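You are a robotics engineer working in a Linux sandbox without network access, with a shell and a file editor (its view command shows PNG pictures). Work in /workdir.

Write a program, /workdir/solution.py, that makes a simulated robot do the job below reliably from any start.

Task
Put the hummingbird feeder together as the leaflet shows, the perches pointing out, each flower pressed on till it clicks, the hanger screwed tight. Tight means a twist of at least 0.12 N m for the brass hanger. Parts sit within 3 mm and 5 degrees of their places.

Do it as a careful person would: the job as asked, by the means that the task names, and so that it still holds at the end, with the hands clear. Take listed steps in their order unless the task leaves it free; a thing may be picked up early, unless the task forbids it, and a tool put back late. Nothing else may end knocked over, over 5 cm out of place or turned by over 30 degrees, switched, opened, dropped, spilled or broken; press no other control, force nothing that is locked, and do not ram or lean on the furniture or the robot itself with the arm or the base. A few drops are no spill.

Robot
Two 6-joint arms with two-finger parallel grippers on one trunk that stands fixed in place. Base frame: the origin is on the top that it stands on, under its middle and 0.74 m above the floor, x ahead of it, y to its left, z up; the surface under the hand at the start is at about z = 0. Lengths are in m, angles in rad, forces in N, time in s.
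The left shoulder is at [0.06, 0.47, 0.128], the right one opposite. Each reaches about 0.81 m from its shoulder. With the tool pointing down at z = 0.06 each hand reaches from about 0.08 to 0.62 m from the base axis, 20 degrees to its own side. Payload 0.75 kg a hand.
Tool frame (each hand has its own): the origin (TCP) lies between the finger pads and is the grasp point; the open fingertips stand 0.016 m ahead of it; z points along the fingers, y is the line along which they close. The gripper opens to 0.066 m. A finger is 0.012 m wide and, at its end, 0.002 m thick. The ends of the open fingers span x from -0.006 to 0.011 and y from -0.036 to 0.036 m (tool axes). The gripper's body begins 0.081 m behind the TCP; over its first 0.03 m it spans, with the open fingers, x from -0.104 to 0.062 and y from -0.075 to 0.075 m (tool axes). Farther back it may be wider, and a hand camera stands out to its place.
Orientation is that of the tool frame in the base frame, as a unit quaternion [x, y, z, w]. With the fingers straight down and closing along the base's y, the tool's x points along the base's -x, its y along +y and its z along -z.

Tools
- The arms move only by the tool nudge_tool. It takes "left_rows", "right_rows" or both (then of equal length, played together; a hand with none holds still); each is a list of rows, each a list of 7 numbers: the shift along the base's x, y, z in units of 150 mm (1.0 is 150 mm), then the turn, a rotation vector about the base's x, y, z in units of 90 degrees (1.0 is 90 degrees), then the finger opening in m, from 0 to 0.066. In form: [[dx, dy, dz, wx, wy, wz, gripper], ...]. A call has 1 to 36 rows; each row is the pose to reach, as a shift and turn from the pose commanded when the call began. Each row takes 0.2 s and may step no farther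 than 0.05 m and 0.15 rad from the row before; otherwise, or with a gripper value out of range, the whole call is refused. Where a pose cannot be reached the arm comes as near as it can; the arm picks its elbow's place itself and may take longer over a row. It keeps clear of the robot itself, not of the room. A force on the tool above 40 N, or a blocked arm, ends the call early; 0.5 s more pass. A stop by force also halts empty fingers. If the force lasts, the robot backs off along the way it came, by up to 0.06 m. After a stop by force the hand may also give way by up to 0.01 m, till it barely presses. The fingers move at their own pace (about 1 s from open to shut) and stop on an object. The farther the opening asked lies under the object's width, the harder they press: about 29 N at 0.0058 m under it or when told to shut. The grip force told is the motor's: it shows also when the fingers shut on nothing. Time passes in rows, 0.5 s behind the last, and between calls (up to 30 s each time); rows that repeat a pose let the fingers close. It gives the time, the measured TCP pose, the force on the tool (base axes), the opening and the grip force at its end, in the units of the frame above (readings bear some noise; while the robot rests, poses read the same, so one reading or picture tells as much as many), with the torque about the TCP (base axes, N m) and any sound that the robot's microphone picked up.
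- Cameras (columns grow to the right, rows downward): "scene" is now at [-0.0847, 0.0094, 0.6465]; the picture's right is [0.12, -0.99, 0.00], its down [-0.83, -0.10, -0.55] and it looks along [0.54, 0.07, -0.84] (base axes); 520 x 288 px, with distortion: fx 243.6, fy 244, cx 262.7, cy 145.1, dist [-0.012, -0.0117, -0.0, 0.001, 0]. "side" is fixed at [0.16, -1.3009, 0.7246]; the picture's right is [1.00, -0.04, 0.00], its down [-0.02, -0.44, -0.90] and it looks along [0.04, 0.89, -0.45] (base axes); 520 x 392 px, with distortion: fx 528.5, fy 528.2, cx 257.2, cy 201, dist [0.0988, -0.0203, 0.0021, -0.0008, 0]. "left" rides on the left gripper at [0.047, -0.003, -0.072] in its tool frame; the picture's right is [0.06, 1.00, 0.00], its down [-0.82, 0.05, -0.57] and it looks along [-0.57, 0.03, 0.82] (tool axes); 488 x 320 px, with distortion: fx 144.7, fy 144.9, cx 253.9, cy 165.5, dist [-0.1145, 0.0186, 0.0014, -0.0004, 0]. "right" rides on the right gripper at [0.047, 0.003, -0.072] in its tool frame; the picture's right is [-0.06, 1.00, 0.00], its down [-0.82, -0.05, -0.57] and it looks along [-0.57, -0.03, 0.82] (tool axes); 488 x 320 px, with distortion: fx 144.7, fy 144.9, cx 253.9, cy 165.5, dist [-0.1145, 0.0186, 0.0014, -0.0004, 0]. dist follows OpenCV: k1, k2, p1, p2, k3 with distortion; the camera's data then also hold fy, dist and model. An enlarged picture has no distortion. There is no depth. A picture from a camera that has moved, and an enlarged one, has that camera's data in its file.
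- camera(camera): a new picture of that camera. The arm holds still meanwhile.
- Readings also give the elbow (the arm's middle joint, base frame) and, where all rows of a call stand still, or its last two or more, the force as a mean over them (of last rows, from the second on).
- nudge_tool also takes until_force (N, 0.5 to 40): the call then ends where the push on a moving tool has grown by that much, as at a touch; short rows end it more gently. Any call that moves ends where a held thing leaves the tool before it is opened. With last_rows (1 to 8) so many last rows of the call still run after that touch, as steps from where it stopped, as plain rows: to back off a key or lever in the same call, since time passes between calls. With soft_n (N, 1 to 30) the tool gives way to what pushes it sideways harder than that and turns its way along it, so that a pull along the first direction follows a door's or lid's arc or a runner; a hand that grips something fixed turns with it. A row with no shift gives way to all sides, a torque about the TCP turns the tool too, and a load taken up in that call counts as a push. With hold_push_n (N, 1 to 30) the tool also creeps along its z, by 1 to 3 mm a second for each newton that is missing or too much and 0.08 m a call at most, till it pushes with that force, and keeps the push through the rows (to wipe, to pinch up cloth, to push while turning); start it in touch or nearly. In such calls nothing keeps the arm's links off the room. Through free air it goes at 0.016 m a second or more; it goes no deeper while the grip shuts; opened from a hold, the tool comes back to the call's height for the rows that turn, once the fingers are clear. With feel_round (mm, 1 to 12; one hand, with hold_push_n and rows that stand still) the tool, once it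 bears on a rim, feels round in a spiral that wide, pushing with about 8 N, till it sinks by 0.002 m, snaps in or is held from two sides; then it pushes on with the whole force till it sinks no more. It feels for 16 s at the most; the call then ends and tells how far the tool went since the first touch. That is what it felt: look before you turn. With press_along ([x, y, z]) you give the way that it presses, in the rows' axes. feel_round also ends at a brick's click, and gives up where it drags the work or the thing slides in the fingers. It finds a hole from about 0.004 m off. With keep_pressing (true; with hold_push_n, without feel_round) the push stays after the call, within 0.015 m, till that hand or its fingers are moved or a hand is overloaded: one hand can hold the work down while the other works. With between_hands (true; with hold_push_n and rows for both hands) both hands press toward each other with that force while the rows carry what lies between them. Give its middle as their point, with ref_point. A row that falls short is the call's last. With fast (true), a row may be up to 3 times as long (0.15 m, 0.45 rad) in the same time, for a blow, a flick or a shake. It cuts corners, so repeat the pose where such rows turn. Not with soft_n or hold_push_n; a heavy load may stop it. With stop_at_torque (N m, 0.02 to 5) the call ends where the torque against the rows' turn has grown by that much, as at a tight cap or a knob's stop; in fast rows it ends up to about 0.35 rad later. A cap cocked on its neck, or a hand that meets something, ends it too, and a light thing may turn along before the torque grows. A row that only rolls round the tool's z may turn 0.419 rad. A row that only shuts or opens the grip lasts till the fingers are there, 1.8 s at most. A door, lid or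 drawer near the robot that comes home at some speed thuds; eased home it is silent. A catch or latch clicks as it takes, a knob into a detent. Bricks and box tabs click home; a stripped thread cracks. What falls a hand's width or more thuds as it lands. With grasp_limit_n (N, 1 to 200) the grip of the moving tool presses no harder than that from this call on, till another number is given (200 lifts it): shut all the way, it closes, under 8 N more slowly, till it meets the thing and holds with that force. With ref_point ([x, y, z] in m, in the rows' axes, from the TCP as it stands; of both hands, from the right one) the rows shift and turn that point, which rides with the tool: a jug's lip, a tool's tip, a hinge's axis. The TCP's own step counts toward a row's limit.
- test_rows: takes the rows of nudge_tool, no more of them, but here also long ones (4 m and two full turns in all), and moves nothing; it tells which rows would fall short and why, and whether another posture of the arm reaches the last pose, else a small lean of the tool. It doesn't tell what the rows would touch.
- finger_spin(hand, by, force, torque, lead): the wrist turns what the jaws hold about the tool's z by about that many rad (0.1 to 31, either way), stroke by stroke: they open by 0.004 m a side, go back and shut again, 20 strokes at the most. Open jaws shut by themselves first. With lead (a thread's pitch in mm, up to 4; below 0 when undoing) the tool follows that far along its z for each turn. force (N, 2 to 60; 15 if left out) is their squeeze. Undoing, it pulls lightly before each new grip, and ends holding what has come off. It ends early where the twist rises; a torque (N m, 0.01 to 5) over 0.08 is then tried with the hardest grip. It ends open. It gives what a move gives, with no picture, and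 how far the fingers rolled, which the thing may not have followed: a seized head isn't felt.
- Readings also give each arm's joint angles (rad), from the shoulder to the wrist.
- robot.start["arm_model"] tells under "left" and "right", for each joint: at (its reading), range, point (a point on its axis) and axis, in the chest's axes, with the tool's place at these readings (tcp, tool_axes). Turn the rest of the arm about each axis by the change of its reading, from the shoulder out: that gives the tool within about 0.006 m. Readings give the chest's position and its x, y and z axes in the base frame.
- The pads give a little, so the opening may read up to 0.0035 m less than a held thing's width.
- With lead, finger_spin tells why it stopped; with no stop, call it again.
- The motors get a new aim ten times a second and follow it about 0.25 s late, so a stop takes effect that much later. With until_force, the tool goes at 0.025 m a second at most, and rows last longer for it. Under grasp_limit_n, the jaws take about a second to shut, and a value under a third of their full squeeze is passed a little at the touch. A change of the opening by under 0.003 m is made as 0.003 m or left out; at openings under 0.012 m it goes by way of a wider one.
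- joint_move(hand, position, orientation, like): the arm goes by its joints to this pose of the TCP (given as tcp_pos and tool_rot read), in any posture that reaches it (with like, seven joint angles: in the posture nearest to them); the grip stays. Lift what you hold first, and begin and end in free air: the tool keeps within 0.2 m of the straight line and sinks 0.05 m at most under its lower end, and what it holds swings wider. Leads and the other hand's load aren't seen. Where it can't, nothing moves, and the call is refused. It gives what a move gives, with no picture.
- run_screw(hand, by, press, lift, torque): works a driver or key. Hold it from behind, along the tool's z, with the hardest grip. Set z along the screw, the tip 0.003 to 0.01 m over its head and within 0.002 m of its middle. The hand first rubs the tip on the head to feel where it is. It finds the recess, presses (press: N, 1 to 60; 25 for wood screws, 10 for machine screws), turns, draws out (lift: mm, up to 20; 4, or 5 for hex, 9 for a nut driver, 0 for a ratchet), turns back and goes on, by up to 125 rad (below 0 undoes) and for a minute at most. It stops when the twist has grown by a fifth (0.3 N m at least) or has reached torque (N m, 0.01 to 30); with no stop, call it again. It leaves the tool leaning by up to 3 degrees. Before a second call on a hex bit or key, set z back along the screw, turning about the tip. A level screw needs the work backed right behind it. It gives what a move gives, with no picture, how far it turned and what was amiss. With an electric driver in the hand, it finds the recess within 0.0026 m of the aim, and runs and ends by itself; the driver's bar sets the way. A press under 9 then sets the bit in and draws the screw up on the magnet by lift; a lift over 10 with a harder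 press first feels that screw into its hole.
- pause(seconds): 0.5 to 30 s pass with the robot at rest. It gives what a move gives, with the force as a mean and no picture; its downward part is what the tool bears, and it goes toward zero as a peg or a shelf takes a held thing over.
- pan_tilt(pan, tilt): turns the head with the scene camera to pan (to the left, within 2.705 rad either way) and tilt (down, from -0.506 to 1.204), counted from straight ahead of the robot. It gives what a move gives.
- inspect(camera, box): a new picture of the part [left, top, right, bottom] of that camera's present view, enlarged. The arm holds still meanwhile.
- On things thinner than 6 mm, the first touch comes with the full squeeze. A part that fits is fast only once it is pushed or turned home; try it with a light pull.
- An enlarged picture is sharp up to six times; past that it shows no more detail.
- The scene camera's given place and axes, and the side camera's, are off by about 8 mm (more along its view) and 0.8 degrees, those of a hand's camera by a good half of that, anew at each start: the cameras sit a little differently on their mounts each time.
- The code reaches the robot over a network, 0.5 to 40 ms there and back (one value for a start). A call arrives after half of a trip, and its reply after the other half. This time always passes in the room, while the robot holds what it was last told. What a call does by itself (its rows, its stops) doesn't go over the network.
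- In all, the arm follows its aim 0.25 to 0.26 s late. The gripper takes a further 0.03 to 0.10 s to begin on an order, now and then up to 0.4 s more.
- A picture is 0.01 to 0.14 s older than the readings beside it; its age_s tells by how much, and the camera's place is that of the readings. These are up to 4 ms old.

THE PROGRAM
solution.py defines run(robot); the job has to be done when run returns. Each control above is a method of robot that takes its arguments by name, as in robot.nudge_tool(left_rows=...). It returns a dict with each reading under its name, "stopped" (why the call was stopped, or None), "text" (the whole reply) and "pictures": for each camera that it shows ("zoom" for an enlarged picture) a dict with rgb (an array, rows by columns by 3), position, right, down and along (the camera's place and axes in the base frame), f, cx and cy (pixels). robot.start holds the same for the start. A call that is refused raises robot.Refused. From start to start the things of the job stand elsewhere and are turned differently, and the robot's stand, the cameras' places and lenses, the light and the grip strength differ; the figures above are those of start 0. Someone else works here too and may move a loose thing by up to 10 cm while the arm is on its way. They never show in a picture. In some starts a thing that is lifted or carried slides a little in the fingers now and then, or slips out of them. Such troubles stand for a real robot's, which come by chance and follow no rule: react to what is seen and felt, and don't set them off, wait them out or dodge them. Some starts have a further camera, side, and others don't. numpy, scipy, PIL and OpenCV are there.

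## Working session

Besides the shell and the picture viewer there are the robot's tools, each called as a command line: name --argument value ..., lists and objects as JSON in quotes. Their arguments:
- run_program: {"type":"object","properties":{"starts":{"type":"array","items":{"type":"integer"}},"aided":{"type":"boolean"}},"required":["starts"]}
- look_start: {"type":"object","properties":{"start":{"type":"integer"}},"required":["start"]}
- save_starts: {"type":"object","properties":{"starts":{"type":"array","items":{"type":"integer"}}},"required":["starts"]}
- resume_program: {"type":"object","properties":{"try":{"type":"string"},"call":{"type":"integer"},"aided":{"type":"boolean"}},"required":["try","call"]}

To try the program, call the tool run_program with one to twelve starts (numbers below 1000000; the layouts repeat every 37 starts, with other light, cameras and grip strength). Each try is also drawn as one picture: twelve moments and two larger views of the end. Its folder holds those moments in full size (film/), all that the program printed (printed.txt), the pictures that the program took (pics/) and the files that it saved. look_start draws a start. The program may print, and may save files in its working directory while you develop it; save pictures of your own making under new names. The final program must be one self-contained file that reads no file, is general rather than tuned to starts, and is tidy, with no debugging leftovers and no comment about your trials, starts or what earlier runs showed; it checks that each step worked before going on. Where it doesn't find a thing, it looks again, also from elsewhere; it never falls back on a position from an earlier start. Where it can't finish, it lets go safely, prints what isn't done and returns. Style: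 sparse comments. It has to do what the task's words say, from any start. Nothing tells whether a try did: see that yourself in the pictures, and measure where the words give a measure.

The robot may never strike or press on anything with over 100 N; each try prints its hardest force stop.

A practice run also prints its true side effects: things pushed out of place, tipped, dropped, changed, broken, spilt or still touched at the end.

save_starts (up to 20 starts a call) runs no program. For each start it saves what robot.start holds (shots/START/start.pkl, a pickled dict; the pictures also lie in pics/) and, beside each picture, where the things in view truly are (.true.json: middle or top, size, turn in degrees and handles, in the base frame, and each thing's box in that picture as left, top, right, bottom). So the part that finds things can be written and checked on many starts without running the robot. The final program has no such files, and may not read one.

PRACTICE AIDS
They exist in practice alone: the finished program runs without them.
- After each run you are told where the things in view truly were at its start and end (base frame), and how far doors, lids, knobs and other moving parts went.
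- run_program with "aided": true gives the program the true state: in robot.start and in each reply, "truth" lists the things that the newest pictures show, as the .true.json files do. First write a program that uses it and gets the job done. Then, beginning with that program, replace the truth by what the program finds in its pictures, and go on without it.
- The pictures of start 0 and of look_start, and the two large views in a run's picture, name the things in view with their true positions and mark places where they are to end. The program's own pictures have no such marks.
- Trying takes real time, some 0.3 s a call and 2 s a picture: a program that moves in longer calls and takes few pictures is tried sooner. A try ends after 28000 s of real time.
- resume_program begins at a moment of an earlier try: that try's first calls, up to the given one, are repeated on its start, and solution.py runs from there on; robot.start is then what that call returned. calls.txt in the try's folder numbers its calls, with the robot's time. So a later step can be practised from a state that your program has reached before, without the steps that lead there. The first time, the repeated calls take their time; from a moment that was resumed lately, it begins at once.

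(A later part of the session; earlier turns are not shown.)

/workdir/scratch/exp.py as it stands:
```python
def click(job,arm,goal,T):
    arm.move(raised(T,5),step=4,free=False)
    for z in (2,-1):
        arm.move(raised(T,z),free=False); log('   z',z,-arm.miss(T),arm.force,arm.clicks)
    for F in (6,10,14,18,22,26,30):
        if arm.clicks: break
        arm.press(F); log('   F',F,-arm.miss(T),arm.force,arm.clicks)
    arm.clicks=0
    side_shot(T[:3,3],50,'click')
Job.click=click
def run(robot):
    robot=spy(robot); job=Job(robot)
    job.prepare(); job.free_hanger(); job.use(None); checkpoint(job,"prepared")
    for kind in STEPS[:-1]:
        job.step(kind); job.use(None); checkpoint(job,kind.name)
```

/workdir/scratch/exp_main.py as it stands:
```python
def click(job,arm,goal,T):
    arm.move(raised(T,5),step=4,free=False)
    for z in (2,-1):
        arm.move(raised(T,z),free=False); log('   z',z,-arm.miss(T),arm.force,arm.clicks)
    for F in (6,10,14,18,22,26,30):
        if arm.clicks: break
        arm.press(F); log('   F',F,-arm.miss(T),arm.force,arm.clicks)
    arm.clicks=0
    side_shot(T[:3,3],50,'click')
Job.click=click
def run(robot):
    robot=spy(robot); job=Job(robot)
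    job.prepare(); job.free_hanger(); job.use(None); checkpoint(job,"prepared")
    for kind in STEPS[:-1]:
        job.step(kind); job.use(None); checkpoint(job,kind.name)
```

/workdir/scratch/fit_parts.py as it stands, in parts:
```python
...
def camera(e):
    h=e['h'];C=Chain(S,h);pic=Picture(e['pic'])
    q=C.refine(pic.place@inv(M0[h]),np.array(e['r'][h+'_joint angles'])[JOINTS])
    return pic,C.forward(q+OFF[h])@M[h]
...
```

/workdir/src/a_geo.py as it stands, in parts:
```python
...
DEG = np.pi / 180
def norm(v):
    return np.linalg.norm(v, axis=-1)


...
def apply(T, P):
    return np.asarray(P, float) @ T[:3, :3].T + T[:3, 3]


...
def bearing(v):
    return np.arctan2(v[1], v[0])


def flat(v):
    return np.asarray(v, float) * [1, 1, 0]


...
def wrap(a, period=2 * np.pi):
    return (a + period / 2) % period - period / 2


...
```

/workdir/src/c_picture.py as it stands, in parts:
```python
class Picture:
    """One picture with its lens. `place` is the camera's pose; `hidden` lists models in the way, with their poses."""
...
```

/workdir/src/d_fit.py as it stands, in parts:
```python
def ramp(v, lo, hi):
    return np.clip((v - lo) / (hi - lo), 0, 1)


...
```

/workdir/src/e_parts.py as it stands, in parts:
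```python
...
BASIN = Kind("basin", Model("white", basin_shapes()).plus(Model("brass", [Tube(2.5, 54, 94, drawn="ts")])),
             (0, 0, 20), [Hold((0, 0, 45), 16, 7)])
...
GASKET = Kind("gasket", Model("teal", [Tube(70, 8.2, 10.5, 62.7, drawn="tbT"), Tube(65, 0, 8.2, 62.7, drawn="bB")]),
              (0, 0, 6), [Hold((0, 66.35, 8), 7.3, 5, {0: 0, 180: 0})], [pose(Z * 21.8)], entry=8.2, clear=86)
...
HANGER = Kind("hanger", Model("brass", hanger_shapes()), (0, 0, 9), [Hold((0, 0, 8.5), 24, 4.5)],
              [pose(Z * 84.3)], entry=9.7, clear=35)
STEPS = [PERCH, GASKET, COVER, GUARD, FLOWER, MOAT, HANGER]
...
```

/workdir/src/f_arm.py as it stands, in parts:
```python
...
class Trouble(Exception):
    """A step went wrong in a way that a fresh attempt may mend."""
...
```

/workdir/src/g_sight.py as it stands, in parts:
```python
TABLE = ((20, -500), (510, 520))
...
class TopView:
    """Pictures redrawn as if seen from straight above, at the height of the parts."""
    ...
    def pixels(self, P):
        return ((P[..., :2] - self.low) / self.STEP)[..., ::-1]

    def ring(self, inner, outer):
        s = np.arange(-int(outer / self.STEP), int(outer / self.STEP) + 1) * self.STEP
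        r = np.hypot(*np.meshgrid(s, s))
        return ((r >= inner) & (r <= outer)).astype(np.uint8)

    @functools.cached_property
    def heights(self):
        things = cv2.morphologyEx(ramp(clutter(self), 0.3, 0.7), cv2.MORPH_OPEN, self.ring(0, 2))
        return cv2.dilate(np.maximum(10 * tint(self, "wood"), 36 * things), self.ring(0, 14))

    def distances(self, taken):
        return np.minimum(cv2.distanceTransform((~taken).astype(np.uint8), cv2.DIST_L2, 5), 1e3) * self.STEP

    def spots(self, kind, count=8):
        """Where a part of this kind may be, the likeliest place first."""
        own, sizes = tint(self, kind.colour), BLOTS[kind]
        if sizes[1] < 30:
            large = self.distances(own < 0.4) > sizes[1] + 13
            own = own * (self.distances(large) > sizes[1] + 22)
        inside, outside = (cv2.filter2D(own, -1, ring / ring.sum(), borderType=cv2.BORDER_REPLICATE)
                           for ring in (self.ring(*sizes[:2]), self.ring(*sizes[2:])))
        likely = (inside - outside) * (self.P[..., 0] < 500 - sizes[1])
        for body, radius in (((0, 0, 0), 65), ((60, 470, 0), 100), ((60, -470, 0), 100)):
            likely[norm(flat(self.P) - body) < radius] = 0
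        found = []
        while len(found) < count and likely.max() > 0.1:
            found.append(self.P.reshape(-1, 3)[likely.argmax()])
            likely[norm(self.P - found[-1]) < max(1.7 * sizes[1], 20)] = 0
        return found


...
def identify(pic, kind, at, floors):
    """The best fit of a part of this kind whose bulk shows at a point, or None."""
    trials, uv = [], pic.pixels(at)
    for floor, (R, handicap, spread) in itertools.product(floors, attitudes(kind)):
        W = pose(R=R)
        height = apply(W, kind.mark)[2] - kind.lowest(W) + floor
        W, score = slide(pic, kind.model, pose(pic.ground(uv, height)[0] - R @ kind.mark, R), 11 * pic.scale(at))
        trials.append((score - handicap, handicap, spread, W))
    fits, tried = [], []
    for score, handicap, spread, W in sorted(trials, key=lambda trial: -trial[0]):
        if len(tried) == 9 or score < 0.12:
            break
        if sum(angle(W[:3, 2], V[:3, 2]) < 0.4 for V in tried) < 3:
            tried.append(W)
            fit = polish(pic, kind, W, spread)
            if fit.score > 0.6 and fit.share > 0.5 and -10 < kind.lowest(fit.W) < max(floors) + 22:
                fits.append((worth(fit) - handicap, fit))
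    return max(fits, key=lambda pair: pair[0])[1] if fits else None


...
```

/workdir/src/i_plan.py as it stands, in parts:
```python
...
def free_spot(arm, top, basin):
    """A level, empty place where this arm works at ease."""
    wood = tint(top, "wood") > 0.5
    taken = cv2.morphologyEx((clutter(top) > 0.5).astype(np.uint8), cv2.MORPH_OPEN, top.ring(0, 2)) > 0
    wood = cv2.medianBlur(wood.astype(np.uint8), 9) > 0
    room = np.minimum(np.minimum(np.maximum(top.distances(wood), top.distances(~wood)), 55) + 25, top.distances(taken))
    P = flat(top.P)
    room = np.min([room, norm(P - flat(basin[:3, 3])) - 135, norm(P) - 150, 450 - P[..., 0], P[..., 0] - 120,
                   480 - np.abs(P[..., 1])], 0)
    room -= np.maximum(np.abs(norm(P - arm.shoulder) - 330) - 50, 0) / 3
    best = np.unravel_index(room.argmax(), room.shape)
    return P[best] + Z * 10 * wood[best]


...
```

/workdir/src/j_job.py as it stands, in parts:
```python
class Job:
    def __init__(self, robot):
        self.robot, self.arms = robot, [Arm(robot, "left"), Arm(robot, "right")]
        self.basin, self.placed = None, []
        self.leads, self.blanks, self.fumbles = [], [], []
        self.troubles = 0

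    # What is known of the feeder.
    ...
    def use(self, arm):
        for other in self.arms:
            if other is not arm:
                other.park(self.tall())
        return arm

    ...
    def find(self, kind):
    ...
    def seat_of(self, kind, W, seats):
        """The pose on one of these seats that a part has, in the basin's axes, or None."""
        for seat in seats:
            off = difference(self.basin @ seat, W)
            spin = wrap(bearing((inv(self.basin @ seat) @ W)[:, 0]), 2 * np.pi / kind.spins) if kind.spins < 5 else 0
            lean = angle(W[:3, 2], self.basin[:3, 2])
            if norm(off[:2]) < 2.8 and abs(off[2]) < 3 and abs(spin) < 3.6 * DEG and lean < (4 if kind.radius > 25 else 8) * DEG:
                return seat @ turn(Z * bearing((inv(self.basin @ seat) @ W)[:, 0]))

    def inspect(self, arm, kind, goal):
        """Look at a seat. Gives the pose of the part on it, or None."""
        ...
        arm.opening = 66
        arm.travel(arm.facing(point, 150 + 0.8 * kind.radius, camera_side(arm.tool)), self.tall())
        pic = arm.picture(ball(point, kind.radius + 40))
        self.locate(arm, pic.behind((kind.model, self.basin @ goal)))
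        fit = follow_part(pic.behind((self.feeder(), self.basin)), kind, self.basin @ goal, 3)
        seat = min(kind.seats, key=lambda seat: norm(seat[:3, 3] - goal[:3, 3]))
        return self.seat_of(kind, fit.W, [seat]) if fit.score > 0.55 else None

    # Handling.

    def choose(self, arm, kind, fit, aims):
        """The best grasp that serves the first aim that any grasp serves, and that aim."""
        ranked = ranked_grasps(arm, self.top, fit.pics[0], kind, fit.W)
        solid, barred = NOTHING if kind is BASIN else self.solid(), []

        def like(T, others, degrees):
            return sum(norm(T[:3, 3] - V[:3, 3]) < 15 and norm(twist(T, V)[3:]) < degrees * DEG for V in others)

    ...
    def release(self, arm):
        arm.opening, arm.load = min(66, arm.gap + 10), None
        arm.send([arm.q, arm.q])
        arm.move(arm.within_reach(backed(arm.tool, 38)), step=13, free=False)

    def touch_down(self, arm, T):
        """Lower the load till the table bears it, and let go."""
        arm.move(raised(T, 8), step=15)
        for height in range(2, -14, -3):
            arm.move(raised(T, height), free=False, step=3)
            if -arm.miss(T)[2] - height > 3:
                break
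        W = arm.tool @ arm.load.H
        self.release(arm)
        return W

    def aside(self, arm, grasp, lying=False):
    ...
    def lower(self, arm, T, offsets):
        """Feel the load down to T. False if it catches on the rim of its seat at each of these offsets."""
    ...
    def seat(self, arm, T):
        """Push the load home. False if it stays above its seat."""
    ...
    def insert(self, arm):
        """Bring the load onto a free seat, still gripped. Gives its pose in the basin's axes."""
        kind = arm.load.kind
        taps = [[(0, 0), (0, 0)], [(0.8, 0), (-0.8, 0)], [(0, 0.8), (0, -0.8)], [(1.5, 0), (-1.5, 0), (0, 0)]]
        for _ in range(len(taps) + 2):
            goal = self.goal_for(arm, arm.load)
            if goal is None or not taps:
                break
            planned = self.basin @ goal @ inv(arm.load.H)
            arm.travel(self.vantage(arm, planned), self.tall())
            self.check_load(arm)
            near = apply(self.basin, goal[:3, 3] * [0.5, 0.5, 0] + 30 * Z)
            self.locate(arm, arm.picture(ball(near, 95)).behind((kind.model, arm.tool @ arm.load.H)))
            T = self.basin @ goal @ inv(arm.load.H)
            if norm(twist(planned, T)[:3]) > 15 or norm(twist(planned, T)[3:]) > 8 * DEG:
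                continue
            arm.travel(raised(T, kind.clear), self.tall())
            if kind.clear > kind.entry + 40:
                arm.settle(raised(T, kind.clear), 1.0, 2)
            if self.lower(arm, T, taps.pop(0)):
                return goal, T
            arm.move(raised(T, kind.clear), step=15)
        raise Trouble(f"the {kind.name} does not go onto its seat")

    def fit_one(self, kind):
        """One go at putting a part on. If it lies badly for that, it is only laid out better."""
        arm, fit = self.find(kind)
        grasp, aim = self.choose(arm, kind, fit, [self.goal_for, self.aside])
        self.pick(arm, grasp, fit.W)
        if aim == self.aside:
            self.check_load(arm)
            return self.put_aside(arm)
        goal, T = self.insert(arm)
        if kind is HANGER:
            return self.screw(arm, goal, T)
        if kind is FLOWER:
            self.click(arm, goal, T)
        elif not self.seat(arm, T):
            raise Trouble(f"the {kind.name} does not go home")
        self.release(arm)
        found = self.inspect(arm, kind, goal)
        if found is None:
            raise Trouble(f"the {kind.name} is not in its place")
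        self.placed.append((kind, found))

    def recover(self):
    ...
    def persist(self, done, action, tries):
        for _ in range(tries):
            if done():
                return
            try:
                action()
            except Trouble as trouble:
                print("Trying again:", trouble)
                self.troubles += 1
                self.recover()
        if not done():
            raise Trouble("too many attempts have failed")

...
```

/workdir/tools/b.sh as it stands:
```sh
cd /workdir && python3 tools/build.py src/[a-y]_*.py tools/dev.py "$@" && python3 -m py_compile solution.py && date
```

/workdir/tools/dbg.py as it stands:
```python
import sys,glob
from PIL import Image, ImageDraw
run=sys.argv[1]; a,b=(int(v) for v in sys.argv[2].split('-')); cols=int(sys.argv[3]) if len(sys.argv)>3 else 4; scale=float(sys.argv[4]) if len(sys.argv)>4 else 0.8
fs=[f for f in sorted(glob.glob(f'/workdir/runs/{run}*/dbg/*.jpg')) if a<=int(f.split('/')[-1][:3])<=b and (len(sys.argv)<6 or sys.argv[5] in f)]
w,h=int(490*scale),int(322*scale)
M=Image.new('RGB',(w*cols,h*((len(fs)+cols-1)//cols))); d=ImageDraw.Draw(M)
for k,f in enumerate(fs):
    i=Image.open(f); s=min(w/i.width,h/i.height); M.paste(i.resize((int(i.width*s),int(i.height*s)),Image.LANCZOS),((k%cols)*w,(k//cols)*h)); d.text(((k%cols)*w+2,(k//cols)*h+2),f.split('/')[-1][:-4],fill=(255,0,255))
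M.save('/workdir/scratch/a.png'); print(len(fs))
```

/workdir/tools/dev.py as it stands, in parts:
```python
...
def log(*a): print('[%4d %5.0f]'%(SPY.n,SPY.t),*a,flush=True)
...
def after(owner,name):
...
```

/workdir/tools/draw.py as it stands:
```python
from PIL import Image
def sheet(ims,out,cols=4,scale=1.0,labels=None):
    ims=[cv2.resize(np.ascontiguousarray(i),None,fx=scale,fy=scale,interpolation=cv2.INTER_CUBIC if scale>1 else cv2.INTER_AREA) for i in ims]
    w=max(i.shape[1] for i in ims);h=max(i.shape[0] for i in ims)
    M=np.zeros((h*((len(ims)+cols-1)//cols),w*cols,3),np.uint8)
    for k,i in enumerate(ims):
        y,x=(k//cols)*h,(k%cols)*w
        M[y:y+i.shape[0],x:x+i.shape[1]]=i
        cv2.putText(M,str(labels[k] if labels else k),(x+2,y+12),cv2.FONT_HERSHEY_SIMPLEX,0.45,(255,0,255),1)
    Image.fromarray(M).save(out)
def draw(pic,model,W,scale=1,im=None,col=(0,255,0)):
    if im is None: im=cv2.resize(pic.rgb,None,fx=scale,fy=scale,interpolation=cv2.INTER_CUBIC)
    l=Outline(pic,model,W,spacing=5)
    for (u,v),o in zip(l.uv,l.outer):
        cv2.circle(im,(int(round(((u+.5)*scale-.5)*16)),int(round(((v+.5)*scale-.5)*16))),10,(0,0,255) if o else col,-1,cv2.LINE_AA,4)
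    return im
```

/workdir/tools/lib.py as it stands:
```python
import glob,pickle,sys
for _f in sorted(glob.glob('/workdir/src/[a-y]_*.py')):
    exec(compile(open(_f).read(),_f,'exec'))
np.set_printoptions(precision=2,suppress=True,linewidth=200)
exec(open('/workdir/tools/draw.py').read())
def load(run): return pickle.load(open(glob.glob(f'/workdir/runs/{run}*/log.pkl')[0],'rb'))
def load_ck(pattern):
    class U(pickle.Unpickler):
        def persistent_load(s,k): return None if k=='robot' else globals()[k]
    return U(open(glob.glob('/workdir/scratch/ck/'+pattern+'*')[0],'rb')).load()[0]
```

```bash
cd /workdir; cut -c1-330 runs/021_start0/printed.txt | head -120
```

```text
[   9     7]   feeder #1 score 1.00/0.65 share 1.00 [199.5  66.5   1.3] tilt 0@-3 yaw 4
[   9     7] survey #2
[  29    35] calibrated left [ 0.2  0.1  0.4 -0.8  0.2  1.9] [199.8  67.3   0. ] tilt 0@0 yaw 4 misfits [1.4 1.5 1.1 0.8 1.  0.9 1.7] mount [-0.2  2.3  4.3  0.1  0.2  0.2]
[  29    35] site [199.5  66.5   1.3] tilt 0@-3 yaw 4 -> [240.  50.   0.] tilt 0@0 yaw -33
[  31    40]   feeder #10 score 1.00/0.65 share 1.00 [ 0.3  0.2 -0.1 -0.1  0.1 -0. ]
[  31    40]   grasp left <lambda> width 16 pitch 0 tilt 0 side 106 skew [0. 0. 0.] tests 0
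[  40    49]   picked gap 15.100000000000001 force 29.0
[  47    58]   set down [241.   49.7  -0.1] tilt 0@127 yaw -34
[  68    89] calibrated right [ 1.7  0.7 -0.2 -4.3 -1.2  4. ] [243.7  48.6  -0.1] tilt 0@127 yaw -32 misfits [1.9 3.2 4.9 3.1 2.3 3.  2.6] mount [ 1.5  2.9 -2.4 -0.1  0.   0.2]
[  74    93]   feeder #18 score 0.99/0.66 share 1.00 [241.4  49.2   1.2] tilt 0@-26 yaw -33
[  74    93] survey #19
[  76    97] identify hanger [ 186.5 -339.5] #20 NONE
[  76    97] identify hanger [ 182. -359.] #21 NONE
[  78   101] identify hanger [ 146. -266.] #22 NONE
[  78   101] identify hanger [ 186.5 -344. ] #23 score 0.61/0.37 share 1.00 [ 185.9 -341.7    9.1] tilt 4@-172 yaw 13
[  80   107] CHECKPOINT prepared call 80 t 106.9
[  85   107]   feeder #24 score 0.99/0.66 share 1.00 [241.4  49.3   1.2] tilt 0@-8 yaw -33
[  85   107] survey #25
[  87   111] identify perch [184.7 287.2] #26 score 0.96/0.86 share 1.00 [183.4 289.2   8.9] tilt 1@-93 yaw -79
[  87   111]   grasp left goal_for width 14.7 pitch 0 tilt 1 side 101 skew [0. 0. 0.] tests 0
[  89   115]   follow perch #27 score 0.99/0.90 share 0.90 [ 0.2 -0.5  0.  -0.5 -0.4 -0.6]
[  96   122]   picked gap 14.3 force 28.5
[  96   122]   vantage [-21.1  13.4  45. ] tilt 0 side -32 at [171.7  94.4  26.4]
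[  98   127]   held #28 score 0.82/0.77 share 0.64 hold moved [-0.4  0.1 -0.2] [ 0.4 -1.8  0.5]
[  99   127]   feeder #29 score 0.99/0.62 share 0.37 [-2.8 -0.5  0.4 -0.3 -0.  -0.9]
[ 107   135]   lower [-0.2  2.9 18.6] [ 0.4  1.1 18.1] [-1.2  0.2 16.6] [-1.5  0.3 16.9] [ 0.9 -2.1 18.9] ![-0.2  0.9 13.2]F3 ![-0.3  0.5  9.5]F1
[ 109   137]   seat ![-1.1 -0.1  1.7]F2 ![-0.9 -0.2  0.4]F13
[ 113   141]   feeder #30 score 0.98/0.73 share 0.46 [ 0.1 -0.2 -0.2 -0.1  0.1  0.1]
[ 113   141]   follow perch #31 score 0.97/0.90 share 1.00 [-0.   0.   0.6  0.3  4.2  0. ]
Trying again: the perch is not in its place
[ 122   151]   feeder #32 score 0.98/0.66 share 1.00 [241.5  49.3   1.3] tilt 0@-20 yaw -33
[ 122   151] survey #33
[ 124   155] identify perch [267.2 230.2] #34 score 0.93/0.89 share 1.00 [266.6 231.2  10.2] tilt 2@145 yaw 90
[ 124   155]   grasp left goal_for width 14.7 pitch 0 tilt 2 side -90 skew [0. 0. 0.] tests 0
[ 126   162]   follow perch #35 score 0.97/0.86 share 0.85 [ 0.1  1.  -0.6  0.9 -0.4 -0.6]
[ 133   169]   picked gap 14.3 force 29.1
[ 133   169]   vantage [-20.9  13.7  45. ] tilt 0 side -33 at [168.2  97.5  26.7]
[ 136   180]   held #36 score 0.76/0.72 share 0.69 hold moved [-0.4 -0.  -0.4] [-0.1 -0.1 -0.1]
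[ 137   180]   feeder #37 score 0.85/0.67 share 0.31 [ 0.1  0.1  0.2  0.2 -0.1 -0.3]
[ 154   196]   lower [-0.8 -1.  17.5] [-0.8 -1.  17.5] [-0.6  0.3 17.8] [-0.7 -0.6 17.8] [-0.6 -0.8 17.7] ![ 0.3 -1.2 17.6]F16 ![ 0.5 -1.4 17.4]F19 ![ 0.7 -0.3 17.4]F2 [ 0.8 -0.3 17.5] [ 0.7  0.2 17.5] [ 0.5 -0.1 18.5] [ 0.5  0.7 17.6] [ 0.5  0.7 17.6] ![ 0.3 -0.3 17.4]F14 ![ 0.9 -1.6 17.3]F20 ![ 0.9 -1.9 17.4]F11
[ 155   197]   vantage [-20.8  13.9  45. ] tilt 0 side -34 at [168.8  97.7  26.4]
[ 157   199]   held #38 score 0.72/0.83 share 0.70 hold moved [ 0.2  0.  -0.5] [ 0.5 -1.1 -0.7]
[ 158   199]   feeder #39 score 0.87/0.64 share 0.35 [-0.2 -0.1  0.1  0.1 -0.1  0.1]
[ 170   211]   lower [-1.   0.9 18. ] [ 0.2 -0.4 18. ] ![ 0.3 -1.1 18. ]F17 ![ 0.8 -2.6 17.9]F17 ![ 0.6 -0.3 17.8]F-0 [ 0.4  0.  17.8] [-1.2  0.3 17.8] [-0.9  0.4 17.8] ![-0.6 -0.8 17.9]F14 ![-0.3 -1.5 17.9]F18 ![ 0.4 -0.5 17.9]F1
[ 171   212]   vantage [-20.6  14.1  45. ] tilt 2 side -34 at [168.3  97.9  25.7]
[ 173   214]   held #40 score 0.77/0.77 share 0.70 hold moved [-0.2 -0.   0.2] [ 0.3 -0.8 -0.1]
[ 174   214]   feeder #41 score 0.88/0.64 share 0.31 [ 0.1  0.  -0.4 -0.   0.2  0.1]
[ 189   229]   lower [ 0.3 -0.8 17.7] [ 0.5  0.  18. ] [ 0.6  0.4 17.9] ![ 0.8 -0.1 17.9]F17 ![ 1.3 -0.7 17.7]F19 ![ 1.1 -0.5 17.8]F2 [ 0.3 -1.1 17.7] [-1.1 -0.7 18. ] [-1.3  0.2 17.8] [-0.8  0.2 17.8] [-0.7  0.1 17.8] ![-0.1 -0.9 17.7]F15 ![ 0.2 -1.8 17.6]F20 ![ 0.2 -1.3 17.8]F0
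[ 190   230]   vantage [-20.6  14.1  45. ] tilt 2 side -34 at [168.5  97.7  25.7]
[ 192   231]   held #42 score 0.77/0.77 share 0.69 hold moved [-0.1  0.   0. ] [ 0.3 -1.3  0. ]
[ 193   231]   feeder #43 score 0.89/0.64 share 0.33 [-0.   0.2 -0.2 -0.   0.1  0.1]
[ 214   252]   lower [ 2.1 -0.4 17.8] [ 2.2 -0.4 17.8] [ 1.9 -0.8 17.9] [ 1.  -2.1 17.6] [ 0.9 -1.9 17.6] ![ 1.  -2.2 17.5]F17 ![ 1.4 -3.  17.4]F22 ![ 1.5 -0.4 17.5]F3 [-1.6  1.5 17.8] [-1.7  2.1 17.6] [-0.9  2.2 17.6] [-0.3  0.5 17.8] [-0.8 -0.3 17.8] ![-0.6 -1.8 17.4]F16 ![-0.3 -2.3 17.4]F19 ![-0.9  0.6 17.8]F3 [ 0.3  0.4 17.6
Trying again: the perch does not go onto its seat
[ 224   268]   set down [388.2 266.4  10. ] tilt 1@117 yaw -19
[ 230   271]   feeder #44 score 0.97/0.66 share 1.00 [241.7  49.2   1.3] tilt 0@-29 yaw -33
[ 230   271] survey #45
[ 232   274] identify perch [391.7 266.2] #46 score 0.89/0.88 share 1.00 [388.7 267.2   8.5] tilt 1@-84 yaw -19
[ 232   274]   grasp left goal_for width 14.7 pitch 0 tilt 1 side 161 skew [0. 0. 0.] tests 0
[ 234   278]   follow perch #47 score 0.83/0.92 share 0.87 [-0.1 -0.5  0.5 -1.3  0.1 -0.3]
[ 241   285]   picked gap 14.3 force 28.8
[ 241   285]   vantage [13.8 20.9 45. ] tilt 0 side 237 at [288.7 121.6  28.3]
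[ 243   288]   held #48 score 1.00/0.74 share 0.54 hold moved [-0.5  0.1  1.3] [ 0.3 -0.5 -0.3]
[ 244   288]   feeder #49 score 1.00/0.58 share 0.34 [-1.2  0.8 -0.  -0.2  0.2  0. ]
[ 249   294]   lower [-0.3  0.6 15.6] [ 0.   0.4 17.3] ![ 0.   0.8 12.2]F2 ![ 0.3 -0.1  6.8]F1
[ 251   296]   seat ![-0.5  0.4  0.8]F2 ![-0.6  0.5  0.4]F6
[ 255   299]   feeder #50 score 0.99/0.74 share 0.46 [ 0.5 -0.5  0.2  0.1  0.2  0.2]
[ 255   299]   follow perch #51 score 0.95/0.78 share 0.94 [ 0.7  0.5 -0.1  0.8 -0.1  0.2]
[ 257   303] identify perch [153.2 381.7] #52 score 0.96/0.81 share 1.00 [152.5 380.2   8.2] tilt 11@97 yaw -83
[ 260   306]   grasp left goal_for width 14.7 pitch 36 tilt 26 side 121 skew [ 13.   0. -20.] tests 2
[ 263   308]   follow perch #53 score 0.96/0.85 share 0.84 [ 1.2  0.8 -5.2 -0.3 -3.5 -0.7]
[ 270   314]   picked gap 14.1 force 29.2
[ 270   314]   vantage [-20.9  13.7  45. ] tilt 36 side -33 at [163.2 101.   29.6]
[ 274   321]   held #54 score 0.86/0.89 share 0.48 hold moved [3.5 0.1 2.1] [ -2.1 -10.2   0. ]
[ 275   321]   feeder #55 score 0.98/0.59 share 0.70 [ 0.4 -0.7  0.4  0.1 -0.3  0. ]
[ 275   321]   vantage [-42.5  26.3  45. ] tilt 46 side -32 at [157.9 102.9  26.6]
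[ 277   323]   held #56 score 0.96/0.89 share 0.49 hold moved [ 0.1 -0.   0. ] [-0.2 -0.1 -0.2]
[ 278   323]   feeder #57 score 0.95/0.55 share 0.89 [ 0.3 -0.2  0.3  0.1  0.1  0. ]
[ 292   337]   lower [-0.7 -0.7 18.4] [ 1.5  1.5 16.9] [ 0.7  0.7 17.9] [-0.9  0.1 17.6] [-0.3 -0.3 17.3] ![ 1.1 -1.4 15.8]F4 ![ 2.  -2.7 15.7]F10 ![-0.8  0.5 18. ]F-4 [ 0.6 -1.4 19.2] [ 0.2 -0.3 17.1] ![ 0.4 -1.1 15.8]F7 ![ 0.8 -2.2 15.4]F11 ![ 1.1 -0.6 18.7]F-4
[ 293   338]   vantage [-42.5  26.3  45. ] tilt 46 side -32 at [157.9 102.4  27. ]
[ 295   339]   held #58 score 0.94/0.87 share 0.48 hold moved [ 0.2  0.  -0.3] [ 0.2  0.5 -0.1]
[ 296   339]   feeder #59 score 0.95/0.56 share 0.89 [-0.  -0.2 -0.4 -0.   0.  -0.1]
[ 309   353]   lower [ 0.2  0.1 17.3] [-0.  -0.1 17. ] [ 0.9 -1.8 17.5] [ 0.8 -1.4 19.1] [ 0.5 -0.5 18.1] ![ 1.2 -2.6 16.2]F9 ![ 1.7 -2.9 15.9]F13 ![ 1.7  0.2 19.2]F-4 [-0.7  0.1 17.4] ![-1.2 -1.4 16.2]F7 ![-0.5 -3.  15.9]F13 ![-2.3 -1.  17.6]F-5
[ 310   355]   vantage [-42.4  26.4  45. ] tilt 46 side -32 at [158.  102.3  26.4]
[ 312   356]   held #60 score 0.96/0.88 share 0.49 hold moved [-0.1  0.   0. ] [-0.2 -0.8 -0.3]
[ 313   356]   feeder #61 score 0.95/0.56 share 0.90 [0.1 0.2 0.1 0.  0.  0. ]
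[ 330   373]   lower [-0.5  0.8 19. ] [-0.2  0.7 17.1] [ 0.6  0.3 18.6] [-0.9  0.3 17.6] [ 0.2  0.4 17.2] ![ 1.3 -1.1 15.9]F8 ![ 1.8 -2.1 15.7]F13 ![-2.1 -0.6 17.8]F-3 [-0.8 -0.2 18. ] [-0.9  0.1 16.9] [ 0.2 -0.8 18. ] [-0.2 -1.1 17.1] [ 0.1 -0.2 18.5] ![ 0.2 -1.8 15.9]F10 ![ 0.7 -3.5 15.9]F11 ![ 0.8 -0.1 18.6]F-4
[ 331   374]   vantage [-42.4  26.5  45. ] tilt 46 side -32 at [158.2 102.4  26.3]
[ 333   376]   held #62 score 0.97/0.85 share 0.50 hold moved [-0.1  0.1  0.1] [-0.3 -1.2 -0.2]
[ 334   376]   feeder #63 score 0.94/0.54 share 0.89 [ 0.  -0.2  0.3 -0.  -0.   0. ]
[ 355   396]   lower [ 0.1 -1.7 17.8] [ 1.  -1.3 17.7] [ 1.8 -0.5 18.7] [ 1.1 -1.1 18.2] ![ 0.9 -2.5 15.4]F9 ![ 1.5 -3.9 15.5]F10 ![ 0.9 -0.8 18.6]F-4 [-2.7  0.8 17.3] [-1.4  1.  17.6] ![-1.1 -1.1 15.8]F6 ![-0.1 -2.5 15.1]F13 ![-0.9 -0.1 17.8]F-4 [ 0.3 -0.3 16.6] [ 0.2 -0.5 17.9] [ 0.   1.4 17.8] [-0.3  0.9 17.2] [-0.4  0.8 17.1
Trying again: the perch does not go onto its seat
[ 366   409]   set down [252.2 257.2   9.2] tilt 3@125 yaw -161
[ 373   415]   feeder #64 score 0.97/0.65 share 1.00 [241.5  48.8   1.4] tilt 0@-45 yaw -33
[ 373   415] survey #65
[ 375   419] identify perch [207.2 362.2] #66 score 0.89/0.86 share 1.00 [206.2 362.    2.8] tilt 3@-152 yaw 9
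[ 377   421]   grasp left goal_for width 14.7 pitch 0 tilt 3 side 189 skew [0. 0. 0.] tests 6
[ 379   424]   follow perch #67 score 0.79/0.88 share 0.86 [-2.1  1.4  7.4 -1.3  2.9 -1. ]
[ 385   430]   picked gap 13.899999999999999 force 29.2
[ 385   430]   vantage [60.1 92.1 45. ] tilt 0 side -33 at [170.7  94.5  30. ]
[ 388   438]   held #68 score 0.88/0.82 share 0.52 hold moved [-0.6  0.1  1.2] [ 0.4 -0.8 -0.6]
[ 389   438]   feeder #69 score 0.92/0.67 share 0.48 [-1.2  0.6 -0.  -0.4 -0.2  0.1]
[ 406   454]   lower [ 0.5  0.  18.1] [ 0.4  0.1 17. ] [ 0.8  0.2 17. ] [ 1.3 -0.1 17.3] [ 1.3 -0.3 17.3] ![ 0.8 -1.1 16.2]F12 ![ 1.2 -1.5 15.8]F16 ![ 1.4 -1.8 16.3]F7 [ 0.4 -0.8 16.3] [-1.2  0.2 16.2] [-0.5  0.4 17.5] [ 0.6 -0.2 18.1] [ 0.1 -0.4 17.8] ![ 1.1 -1.1 16.2]F13 ![ 1.3 -2.7 16.1]F17 ![ 0.1 -1.  18.1]F-2
[ 407   455]   vantage [61.  91.5 45. ] tilt 1 side -34 at [170.4  95.6  30.9]
[ 409   457]   held #70 score 0.91/0.79 share 0.55 hold moved [-0.1 -0.1 -0.2] [ 0.6 -1.7  0.5]
[ 410   457]   feeder #71 score 0.93/0.68 share 0.53 [ 0.5  0.1 -0.2 -0.1 -0.1  0.1]
[ 427   474]   lower [ 4.4 -2.  18.6] [ 1.  -0.  17.1] [-1.3 -0.4 17.6] [-0.4 -1.  17.8] [ 0.4 -0.7 17.8] ![ 1.3 -0.6 16.1]F14 ![ 1.3 -0.8 16.1]F16 ![ 0.8  0.4 18. ]F-1 [-2.2  0.6 18.7] [-1.4  0.9 17.8] [ 0.4  0.3 17.9] [ 0.9  0.3 18.1] [-0.1  1.5 16.7] ![-0.1 -0.1 16.5]F11 ![ 0.1 -1.1 15.9]F18 ![-1.7  1.7 16.7]F1
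[ 428   475]   vantage [60.1 92.1 45. ] tilt 3 side -33 at [170.5  95.5  30.3]
[ 430   477]   held #72 score 0.89/0.84 share 0.51 hold moved [-0.1  0.  -0.2] [-0.1 -2.   0. ]
[ 431   477]   feeder #73 score 0.91/0.71 share 0.56 [-0.1 -0.1  0.1 -0.  -0.1  0.1]
[ 444   491]   lower [-0.6  0.1 17.3] [-0.2  0.2 16.9] [-0.3  1.7 17.1] [ 0.3  1.1 16.9] [ 1.1  0.4 18.3] ![ 1.6 -0.6 16.9]F9 ![ 2.1 -1.8 16.4]F16 ![ 0.4  0.6 18.1]F-4 [-0.2 -0.7 17.9] ![ 0.  -2.  16.5]F10 ![ 0.5 -2.9 16.4]F16 ![ 0.2 -0.4 19. ]F-4
[ 445   492]   vantage [-21.   13.6  45. ] tilt 5 side -33 at [169.9  95.5  29.9]
[ 447   493]   held #74 score 0.86/0.79 share 0.54 hold moved [ 0.4 -0.1 -1. ] [ 0.2 -1.4 -0.1]
[ 448   493]   feeder #75 score 0.91/0.63 share 0.34 [ 1.  -0.  -0.2  0.2  0.2  0.1]
[ 468   513]   lower [ 1.3 -1.3 17.8] [ 1.5 -1.2 17.6] ![ 2.1 -1.9 17.4]F16 ![ 2.2 -2.4 17.3]F18 ![ 1.3  1.1 17.9]F-2 [-1.7  3.  18.4] [-2.   1.9 17.6] [-1.2  1.1 17.9] ![-1.1 -0.7 17.3]F12 ![ 0.1 -2.6 17.1]F17 ![-1.1  0.3 17.9]F-3 [-0.9 -0.5 17.6] [-0.5 -0.1 17.6] [-0.   0.6 17.6] [ 1.2 -1.2 19. ] [ 1.  -0.  17.9] ![ 0.4 -1.3 1
Trying again: the perch does not go onto its seat
[ 478   529]   set down [388.7 266.5   9.4] tilt 1@30 yaw -39
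[ 484   532]   feeder #76 score 0.97/0.66 share 1.00 [242.   48.6   1.4] tilt 0@-54 yaw -32
[ 484   532] survey #77
[ 486   536] identify perch [199.7 180.7] #78 score 0.83/0.87 share 1.00 [198.1 183.6  11.3] tilt 1@-146 yaw 102
[ 486   536]   grasp left goal_for width 14.7 pitch 0 tilt 1 side 102 skew [0. 0. 0.] tests 6
```

```bash
cd /workdir && python3 tools/dbg.py 021 19-31 3 1.0; ls -la --time-style=full-iso runs/021_start0/dbg | sed -n '4p;$p'
```

```text
13
-rw-r--r-- 1 agent agent   40995 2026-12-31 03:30:37.848956505 +0000 001_feeder.jpg
-rw-r--r-- 1 agent agent  476678 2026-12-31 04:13:31.705538603 +0000 223_feeder.pkl
```

View /workdir/scratch/a.png

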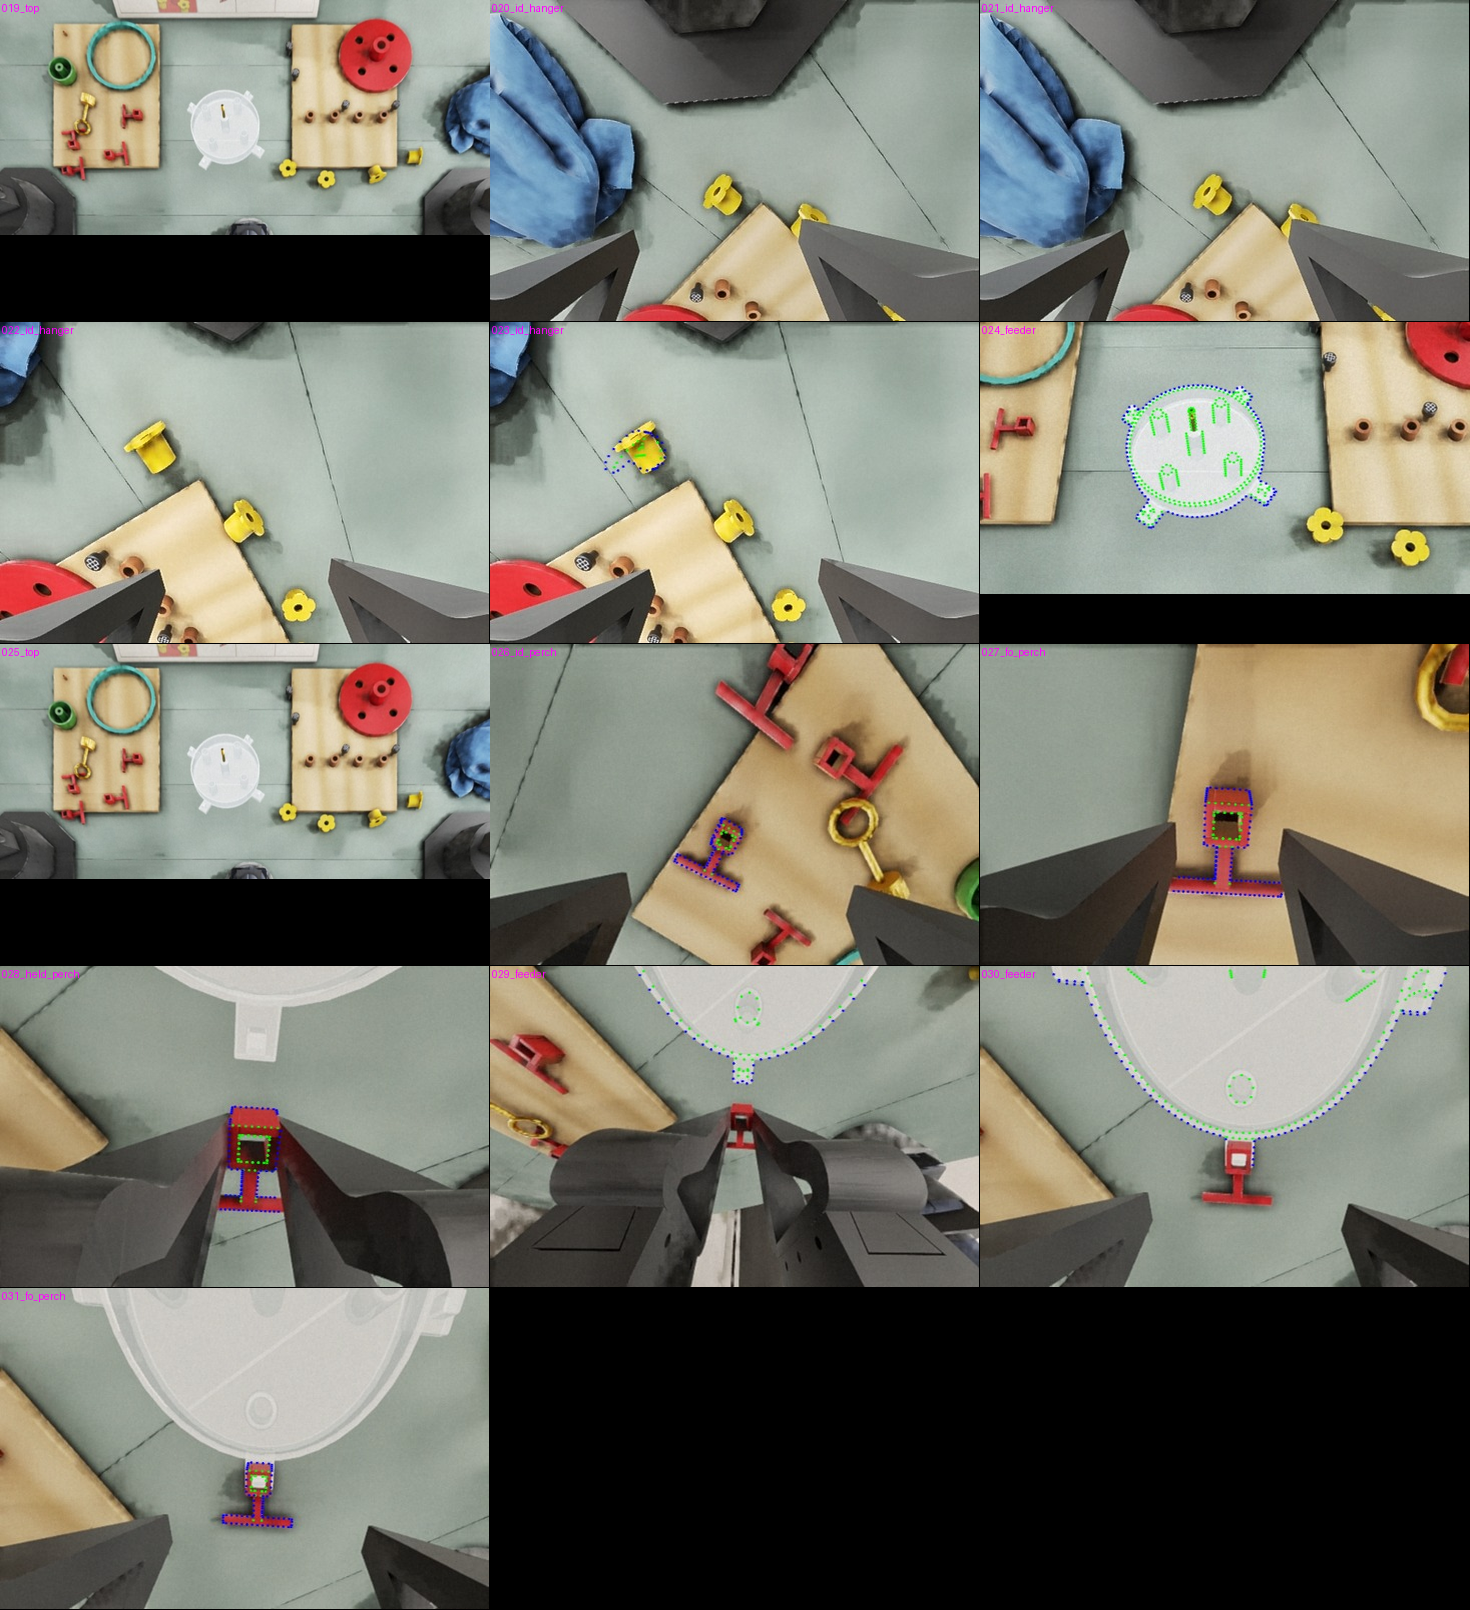

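```bash
cd /workdir && ls runs/021_start0 runs/021_start0/film | head -40; head -c 600 runs/021_start0/calls.txt; python3 - <<'E'
import json,glob
print(json.dumps(json.load(open(glob.glob('/workdir/shots/0/pics/*scene*.true.json')[0])))[:900])
E
du -sh runs; df -h . | tail -1
```

```text
runs/021_start0:
calls.txt
dbg
film
film.png
pics
printed.txt
solution.py

runs/021_start0/film:
00_0s.png
01_45s.png
02_101s.png
03_184s.png
04_282s.png
05_435s.png
06_631s.png
07_779s.png
08_962s.png
09_1246s.png
10_1534s.png
11_1881s.png
1 3.8 s nudge_tool
2 6.3 s nudge_tool
3 7.4 s pan_tilt
4 7.4 s camera
5 7.5 s inspect
6 7.5 s inspect
7 7.5 s inspect
8 7.5 s inspect
9 7.7 s inspect
10 11.5 s nudge_tool
11 11.5 s inspect
12 13.4 s nudge_tool
13 13.4 s inspect
14 16.7 s nudge_tool
15 16.7 s inspect
16 19.7 s nudge_tool
17 19.7 s inspect
18 22.5 s nudge_tool
19 22.5 s inspect
20 25.6 s nudge_tool
21 25.6 s inspect
22 29.0 s nudge_tool
23 29.0 s inspect
24 30.6 s nudge_tool
25 31.4 s nudge_tool
26 32.4 s nudge_tool
27 33.3 s nudge_tool
28 34.2 s nudge_tool
29 35.1 s nudge_tool
30 39.5 s nudge_tool
31 39.5 s inspect
32 42.0 s nu{"time_s": 0.0, "things": [{"name": "nectar basin", "centre": [0.201, 0.066, 0.047], "size": [0.143, 0.143, 0.094], "yaw": 49.0, "tilt": 0, "foot_top_z": [0.0, 0.094], "box": [223, 154, 288, 216]}, {"name": "feeder perch", "centre": [0.188, 0.275, 0.018], "size": [0.042, 0.048, 0.016], "yaw": -79.0, "tilt": 0, "foot_top_z": [0.01, 0.026], "box": [173, 169, 191, 186]}, {"name": "feeder perch", "centre": [0.157, 0.366, 0.013], "size": [0.042, 0.048, 0.016], "yaw": -83.0, "tilt": 15, "foot_top_z": [0.0, 0.026], "box": [139, 175, 157, 192]}, {"name": "feeder perch", "centre": [0.268, 0.243, 0.018], "size": [0.042, 0.048, 0.016], "yaw": 90.0, "tilt": 0, "foot_top_z":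 [0.01, 0.026], "box": [191, 147, 208, 162]}, {"name": "feeder perch", "centre": [0.219, 0.363, 0.018], "size": [0.042, 0.048, 0.016], "yaw": 8.0, "tilt": 0, "foot_top_z": [0.01, 0.026], "box": [149, 158, 166, 171]}, {"name": "bas
528M	runs
/dev/vda        252G  2.3G   79G   3% /
```

```bash
cd /workdir && cat > tools/sub.py <<'E'
def sub(p,a,b):
    p='/workdir/'+p if '/' in p else __import__('glob').glob('/workdir/src/'+p+'_*.py')[0]
    s=open(p).read(); assert s.count(a)==1,(p,a,s.count(a)); open(p,'w').write(s.replace(a,b))
E
python3 - <<'E'
import sys; sys.path.insert(0,'tools'); from sub import sub
sub('g','''        inside, outside = (cv2.filter2D(own, -1, ring / ring.sum(), borderType=cv2.BORDER_REPLICATE)
                           for ring in (self.ring(*sizes[:2]), self.ring(*sizes[2:])))
        likely = (inside - outside) * (self.P[..., 0] < 500 - sizes[1])
''','''        likely = (self.mean(own, *sizes[:2]) - self.mean(own, *sizes[2:])) * (self.P[..., 0] < 500 - sizes[1])
        if kind is HANGER:
            loop = self.mean(own, 10, 15) - self.mean(own, 0, 8.5) - self.mean(own, 19, 24)
            likely *= 0.3 + ramp(cv2.dilate(loop, self.ring(44, 62)), 0.2, 0.45)
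''')
sub('g','''    @functools.cached_property
    def heights(self):''','''    def mean(self, image, inner, outer):
        ring = self.ring(inner, outer)
        return cv2.filter2D(image, -1, ring / ring.sum(), borderType=cv2.BORDER_REPLICATE)

    @functools.cached_property
    def heights(self):''')
sub('g','if fit.score > 0.6 and fit.share > 0.5','if fit.score > 0.68 and fit.share > 0.5')
sub('i','''    P = flat(top.P)
''','''    P = flat(top.P)
    for middle in top.spots(GASKET, 1):
        room = np.minimum(room, norm(P - flat(middle)) - 70)
''')
sub('j','(4 if kind.radius > 25 else 8)','(4 if kind.radius > 50 else 8)')
sub('j','''        self.troubles = 0
''','''        self.troubles, self.unsure = 0, None
''')
sub('j','''            if self.lower(arm, T, taps.pop(0)):''','''            self.unsure = (arm, goal)
            if self.lower(arm, T, taps.pop(0)):''')
sub('j','''        arm, fit = self.find(kind)
        grasp, aim''','''        if self.unsure and self.confirm(kind):
            return
        arm, fit = self.find(kind)
        grasp, aim''')
sub('j','''        found = self.inspect(arm, kind, goal)
        if found is None:
            raise Trouble(f"the {kind.name} is not in its place")
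        self.placed.append((kind, found))
''','''        if not self.confirm(kind):
            raise Trouble(f"the {kind.name} is not in its place")
''')
sub('j','''    # Handling.
''','''    def confirm(self, kind):
        """Count the part on the seat last worked on, if it sits well. Else that is the next place to look at."""
        arm, goal = self.unsure
        found = self.inspect(self.use(arm), kind, goal)
        self.unsure = None
        if found is None:
            self.leads = [apply(self.basin @ goal, kind.mark)]
            return False
        self.placed.append((kind, found))
        return True

    # Handling.
''')
sub('j','''                self.release(arm)
        self.leads = []
''','''                self.release(arm)
''')
sub('j','''        if not self.confirm(kind):
            raise Trouble(f"the {kind.name} is not in its place")
''','''        self.confirm(kind)
''')
sub('j','''        if found is None:
            self.leads = [''','''        if found is None:
            print(f"No {kind.name} sits well on the seat.")
            self.leads = [''')
sub('j','''                self.troubles += 1
''','''                self.troubles, self.leads = self.troubles + 1, []
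''')
E
cat >> tools/dev.py <<'E'
LIMIT=[4]
_recover=Job.recover
def recover(job):
    if job.troubles>LIMIT[0]: raise SystemExit('too many troubles')
    _recover(job)
Job.recover=recover
@after(Job,'confirm')
def _(r,job,kind):
    log('  confirm',kind.name,r,'real %.0f'%(time.time()-T0)); job.troubles+=not r
    if job.troubles>LIMIT[0]: raise SystemExit('too many troubles')
T0=time.time()
def judge():
    r=SPY.camera(camera='scene'); T=r.get('truth')
    if not T: return
    T=T['things'] if isinstance(T,dict) else T
    b=[t for t in T if 'nectar' in t['name']][0]
    for t in T:
        d=(np.array(t['centre'])-b['centre'])*1000
        if norm(flat(d))<130: log('TRUTH',t['name'],'r %.1f at %.1f z %.0f'%(norm(flat(d)),wrap(bearing(d)-(b['yaw']+45)*DEG,np.pi/2)/DEG,t['centre'][2]*1000),t['foot_top_z'],'yaw',wrap(t['yaw']-b['yaw']-45,90),'tilt',t['tilt'])
E
sed -i 's/job.step(kind); job.use(None); checkpoint(job,kind.name)/job.step(kind); job.use(None); checkpoint(job,kind.name); judge()/' scratch/exp.py; cp scratch/exp.py scratch/exp_main.py
cat >> tools/lib.py <<'E'
class _U(pickle.Unpickler):
    def persistent_load(s,k): return None if k=='robot' else globals()[k]
def ld(run,n):
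    things=_U(open(glob.glob(f'/workdir/runs/{run}*/dbg/{n:03d}_*.pkl')[0],'rb')).load()
    for p in things:
        if isinstance(p,Picture): p.smooth=cv2.GaussianBlur(p.rgb.astype(np.float32),(0,0),0.7)
    return things
E
cat > scratch/t10.py <<'E'
exec(open('/workdir/tools/lib.py').read())
sys.path.insert(0,'/workdir/tools'); from truth import things
*pics,seen=ld('021',19); top=TopView(pics,*TABLE); T=things(0)
for k in [BASIN]+STEPS:
    tr=[np.array(t['centre'])*1000 for t in T if k.name in t['name'] and (k is not BASIN or 'nectar' in t['name'])]
    print(k.name,[('+' if any(norm(flat(p-q))<35 for q in tr) else '-',*p[:2].round().astype(int).tolist()) for p in top.spots(k)])
ims=[]
for s in range(20):
    st=pickle.load(open(f'shots/{s}/start.pkl','rb')); top=TopView([Picture(st['pictures']['scene'])],*TABLE)
    print(s,[p[:2].round().astype(int).tolist() for p in top.spots(HANGER,3)])
E
python3 scratch/t10.py; sh tools/b.sh scratch/exp.py
```

```text
basin [('-', 230, 20), ('-', 389, -395), ('-', 239, 442), ('-', 184, -346), ('-', 84, 298), ('-', 74, -293), ('-', 362, -130), ('-', 294, -352)]
perch [('+', 186, 292), ('+', 270, 234), ('+', 152, 379), ('+', 210, 367), ('+', 154, 352), ('+', 188, 262), ('+', 266, 256), ('-', 341, -214)]
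gasket [('+', 392, 265), ('-', 426, 390)]
cover [('+', 388, -264), ('-', 184, 336)]
bee guard [('+', 400, -82), ('-', 152, -240), ('-', 371, 379), ('-', 350, -479), ('+', 348, -90), ('-', 222, -408), ('-', 128, -136), ('-', 362, -500)]
flower [('+', 160, -83), ('+', 146, -264), ('+', 136, -161), ('+', 180, -344), ('-', 292, 334), ('-', 252, 344), ('+', 140, -66), ('+', 119, -142)]
ant moat [('+', 366, 394), ('+', 336, 372)]
hanger [('-', 292, 338), ('-', 256, 344), ('-', 182, -346), ('-', 143, -268), ('-', 167, -83), ('-', 132, -166), ('-', 148, -78), ('-', 287, 319)]
0 [[158, -84], [143, -260], [182, -347]]
1 [[239, -282], [92, -17], [126, -53]]
2 [[106, -4], [426, 421], [122, -101]]
3 [[197, -158], [120, -208], [256, 336]]
4 [[418, 403], [120, -112], [216, -167]]
5 [[130, -94], [326, 368], [222, -234]]
6 [[460, 318], [212, -185], [113, -292]]
7 [[124, -108], [418, 170], [96, -114]]
8 [[122, -154], [227, -230], [484, 356]]
9 [[312, 468], [200, 52], [227, -138]]
10 [[220, 157], [146, -29], [131, -188]]
11 [[126, -196], [101, -130], [150, 270]]
12 [[136, -149], [210, 364], [238, -302]]
13 [[155, 8], [240, -26], [452, 450]]
14 [[221, -119], [250, 344], [146, -137]]
15 [[149, -308], [198, -59], [206, -136]]
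16 [[130, -196], [98, -210], [246, 88]]
17 [[238, -113], [142, -340], [248, 320]]
18 [[203, 424], [161, -28], [124, -119]]
19 [[120, -26], [197, -208], [196, -134]]
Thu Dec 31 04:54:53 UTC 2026
```

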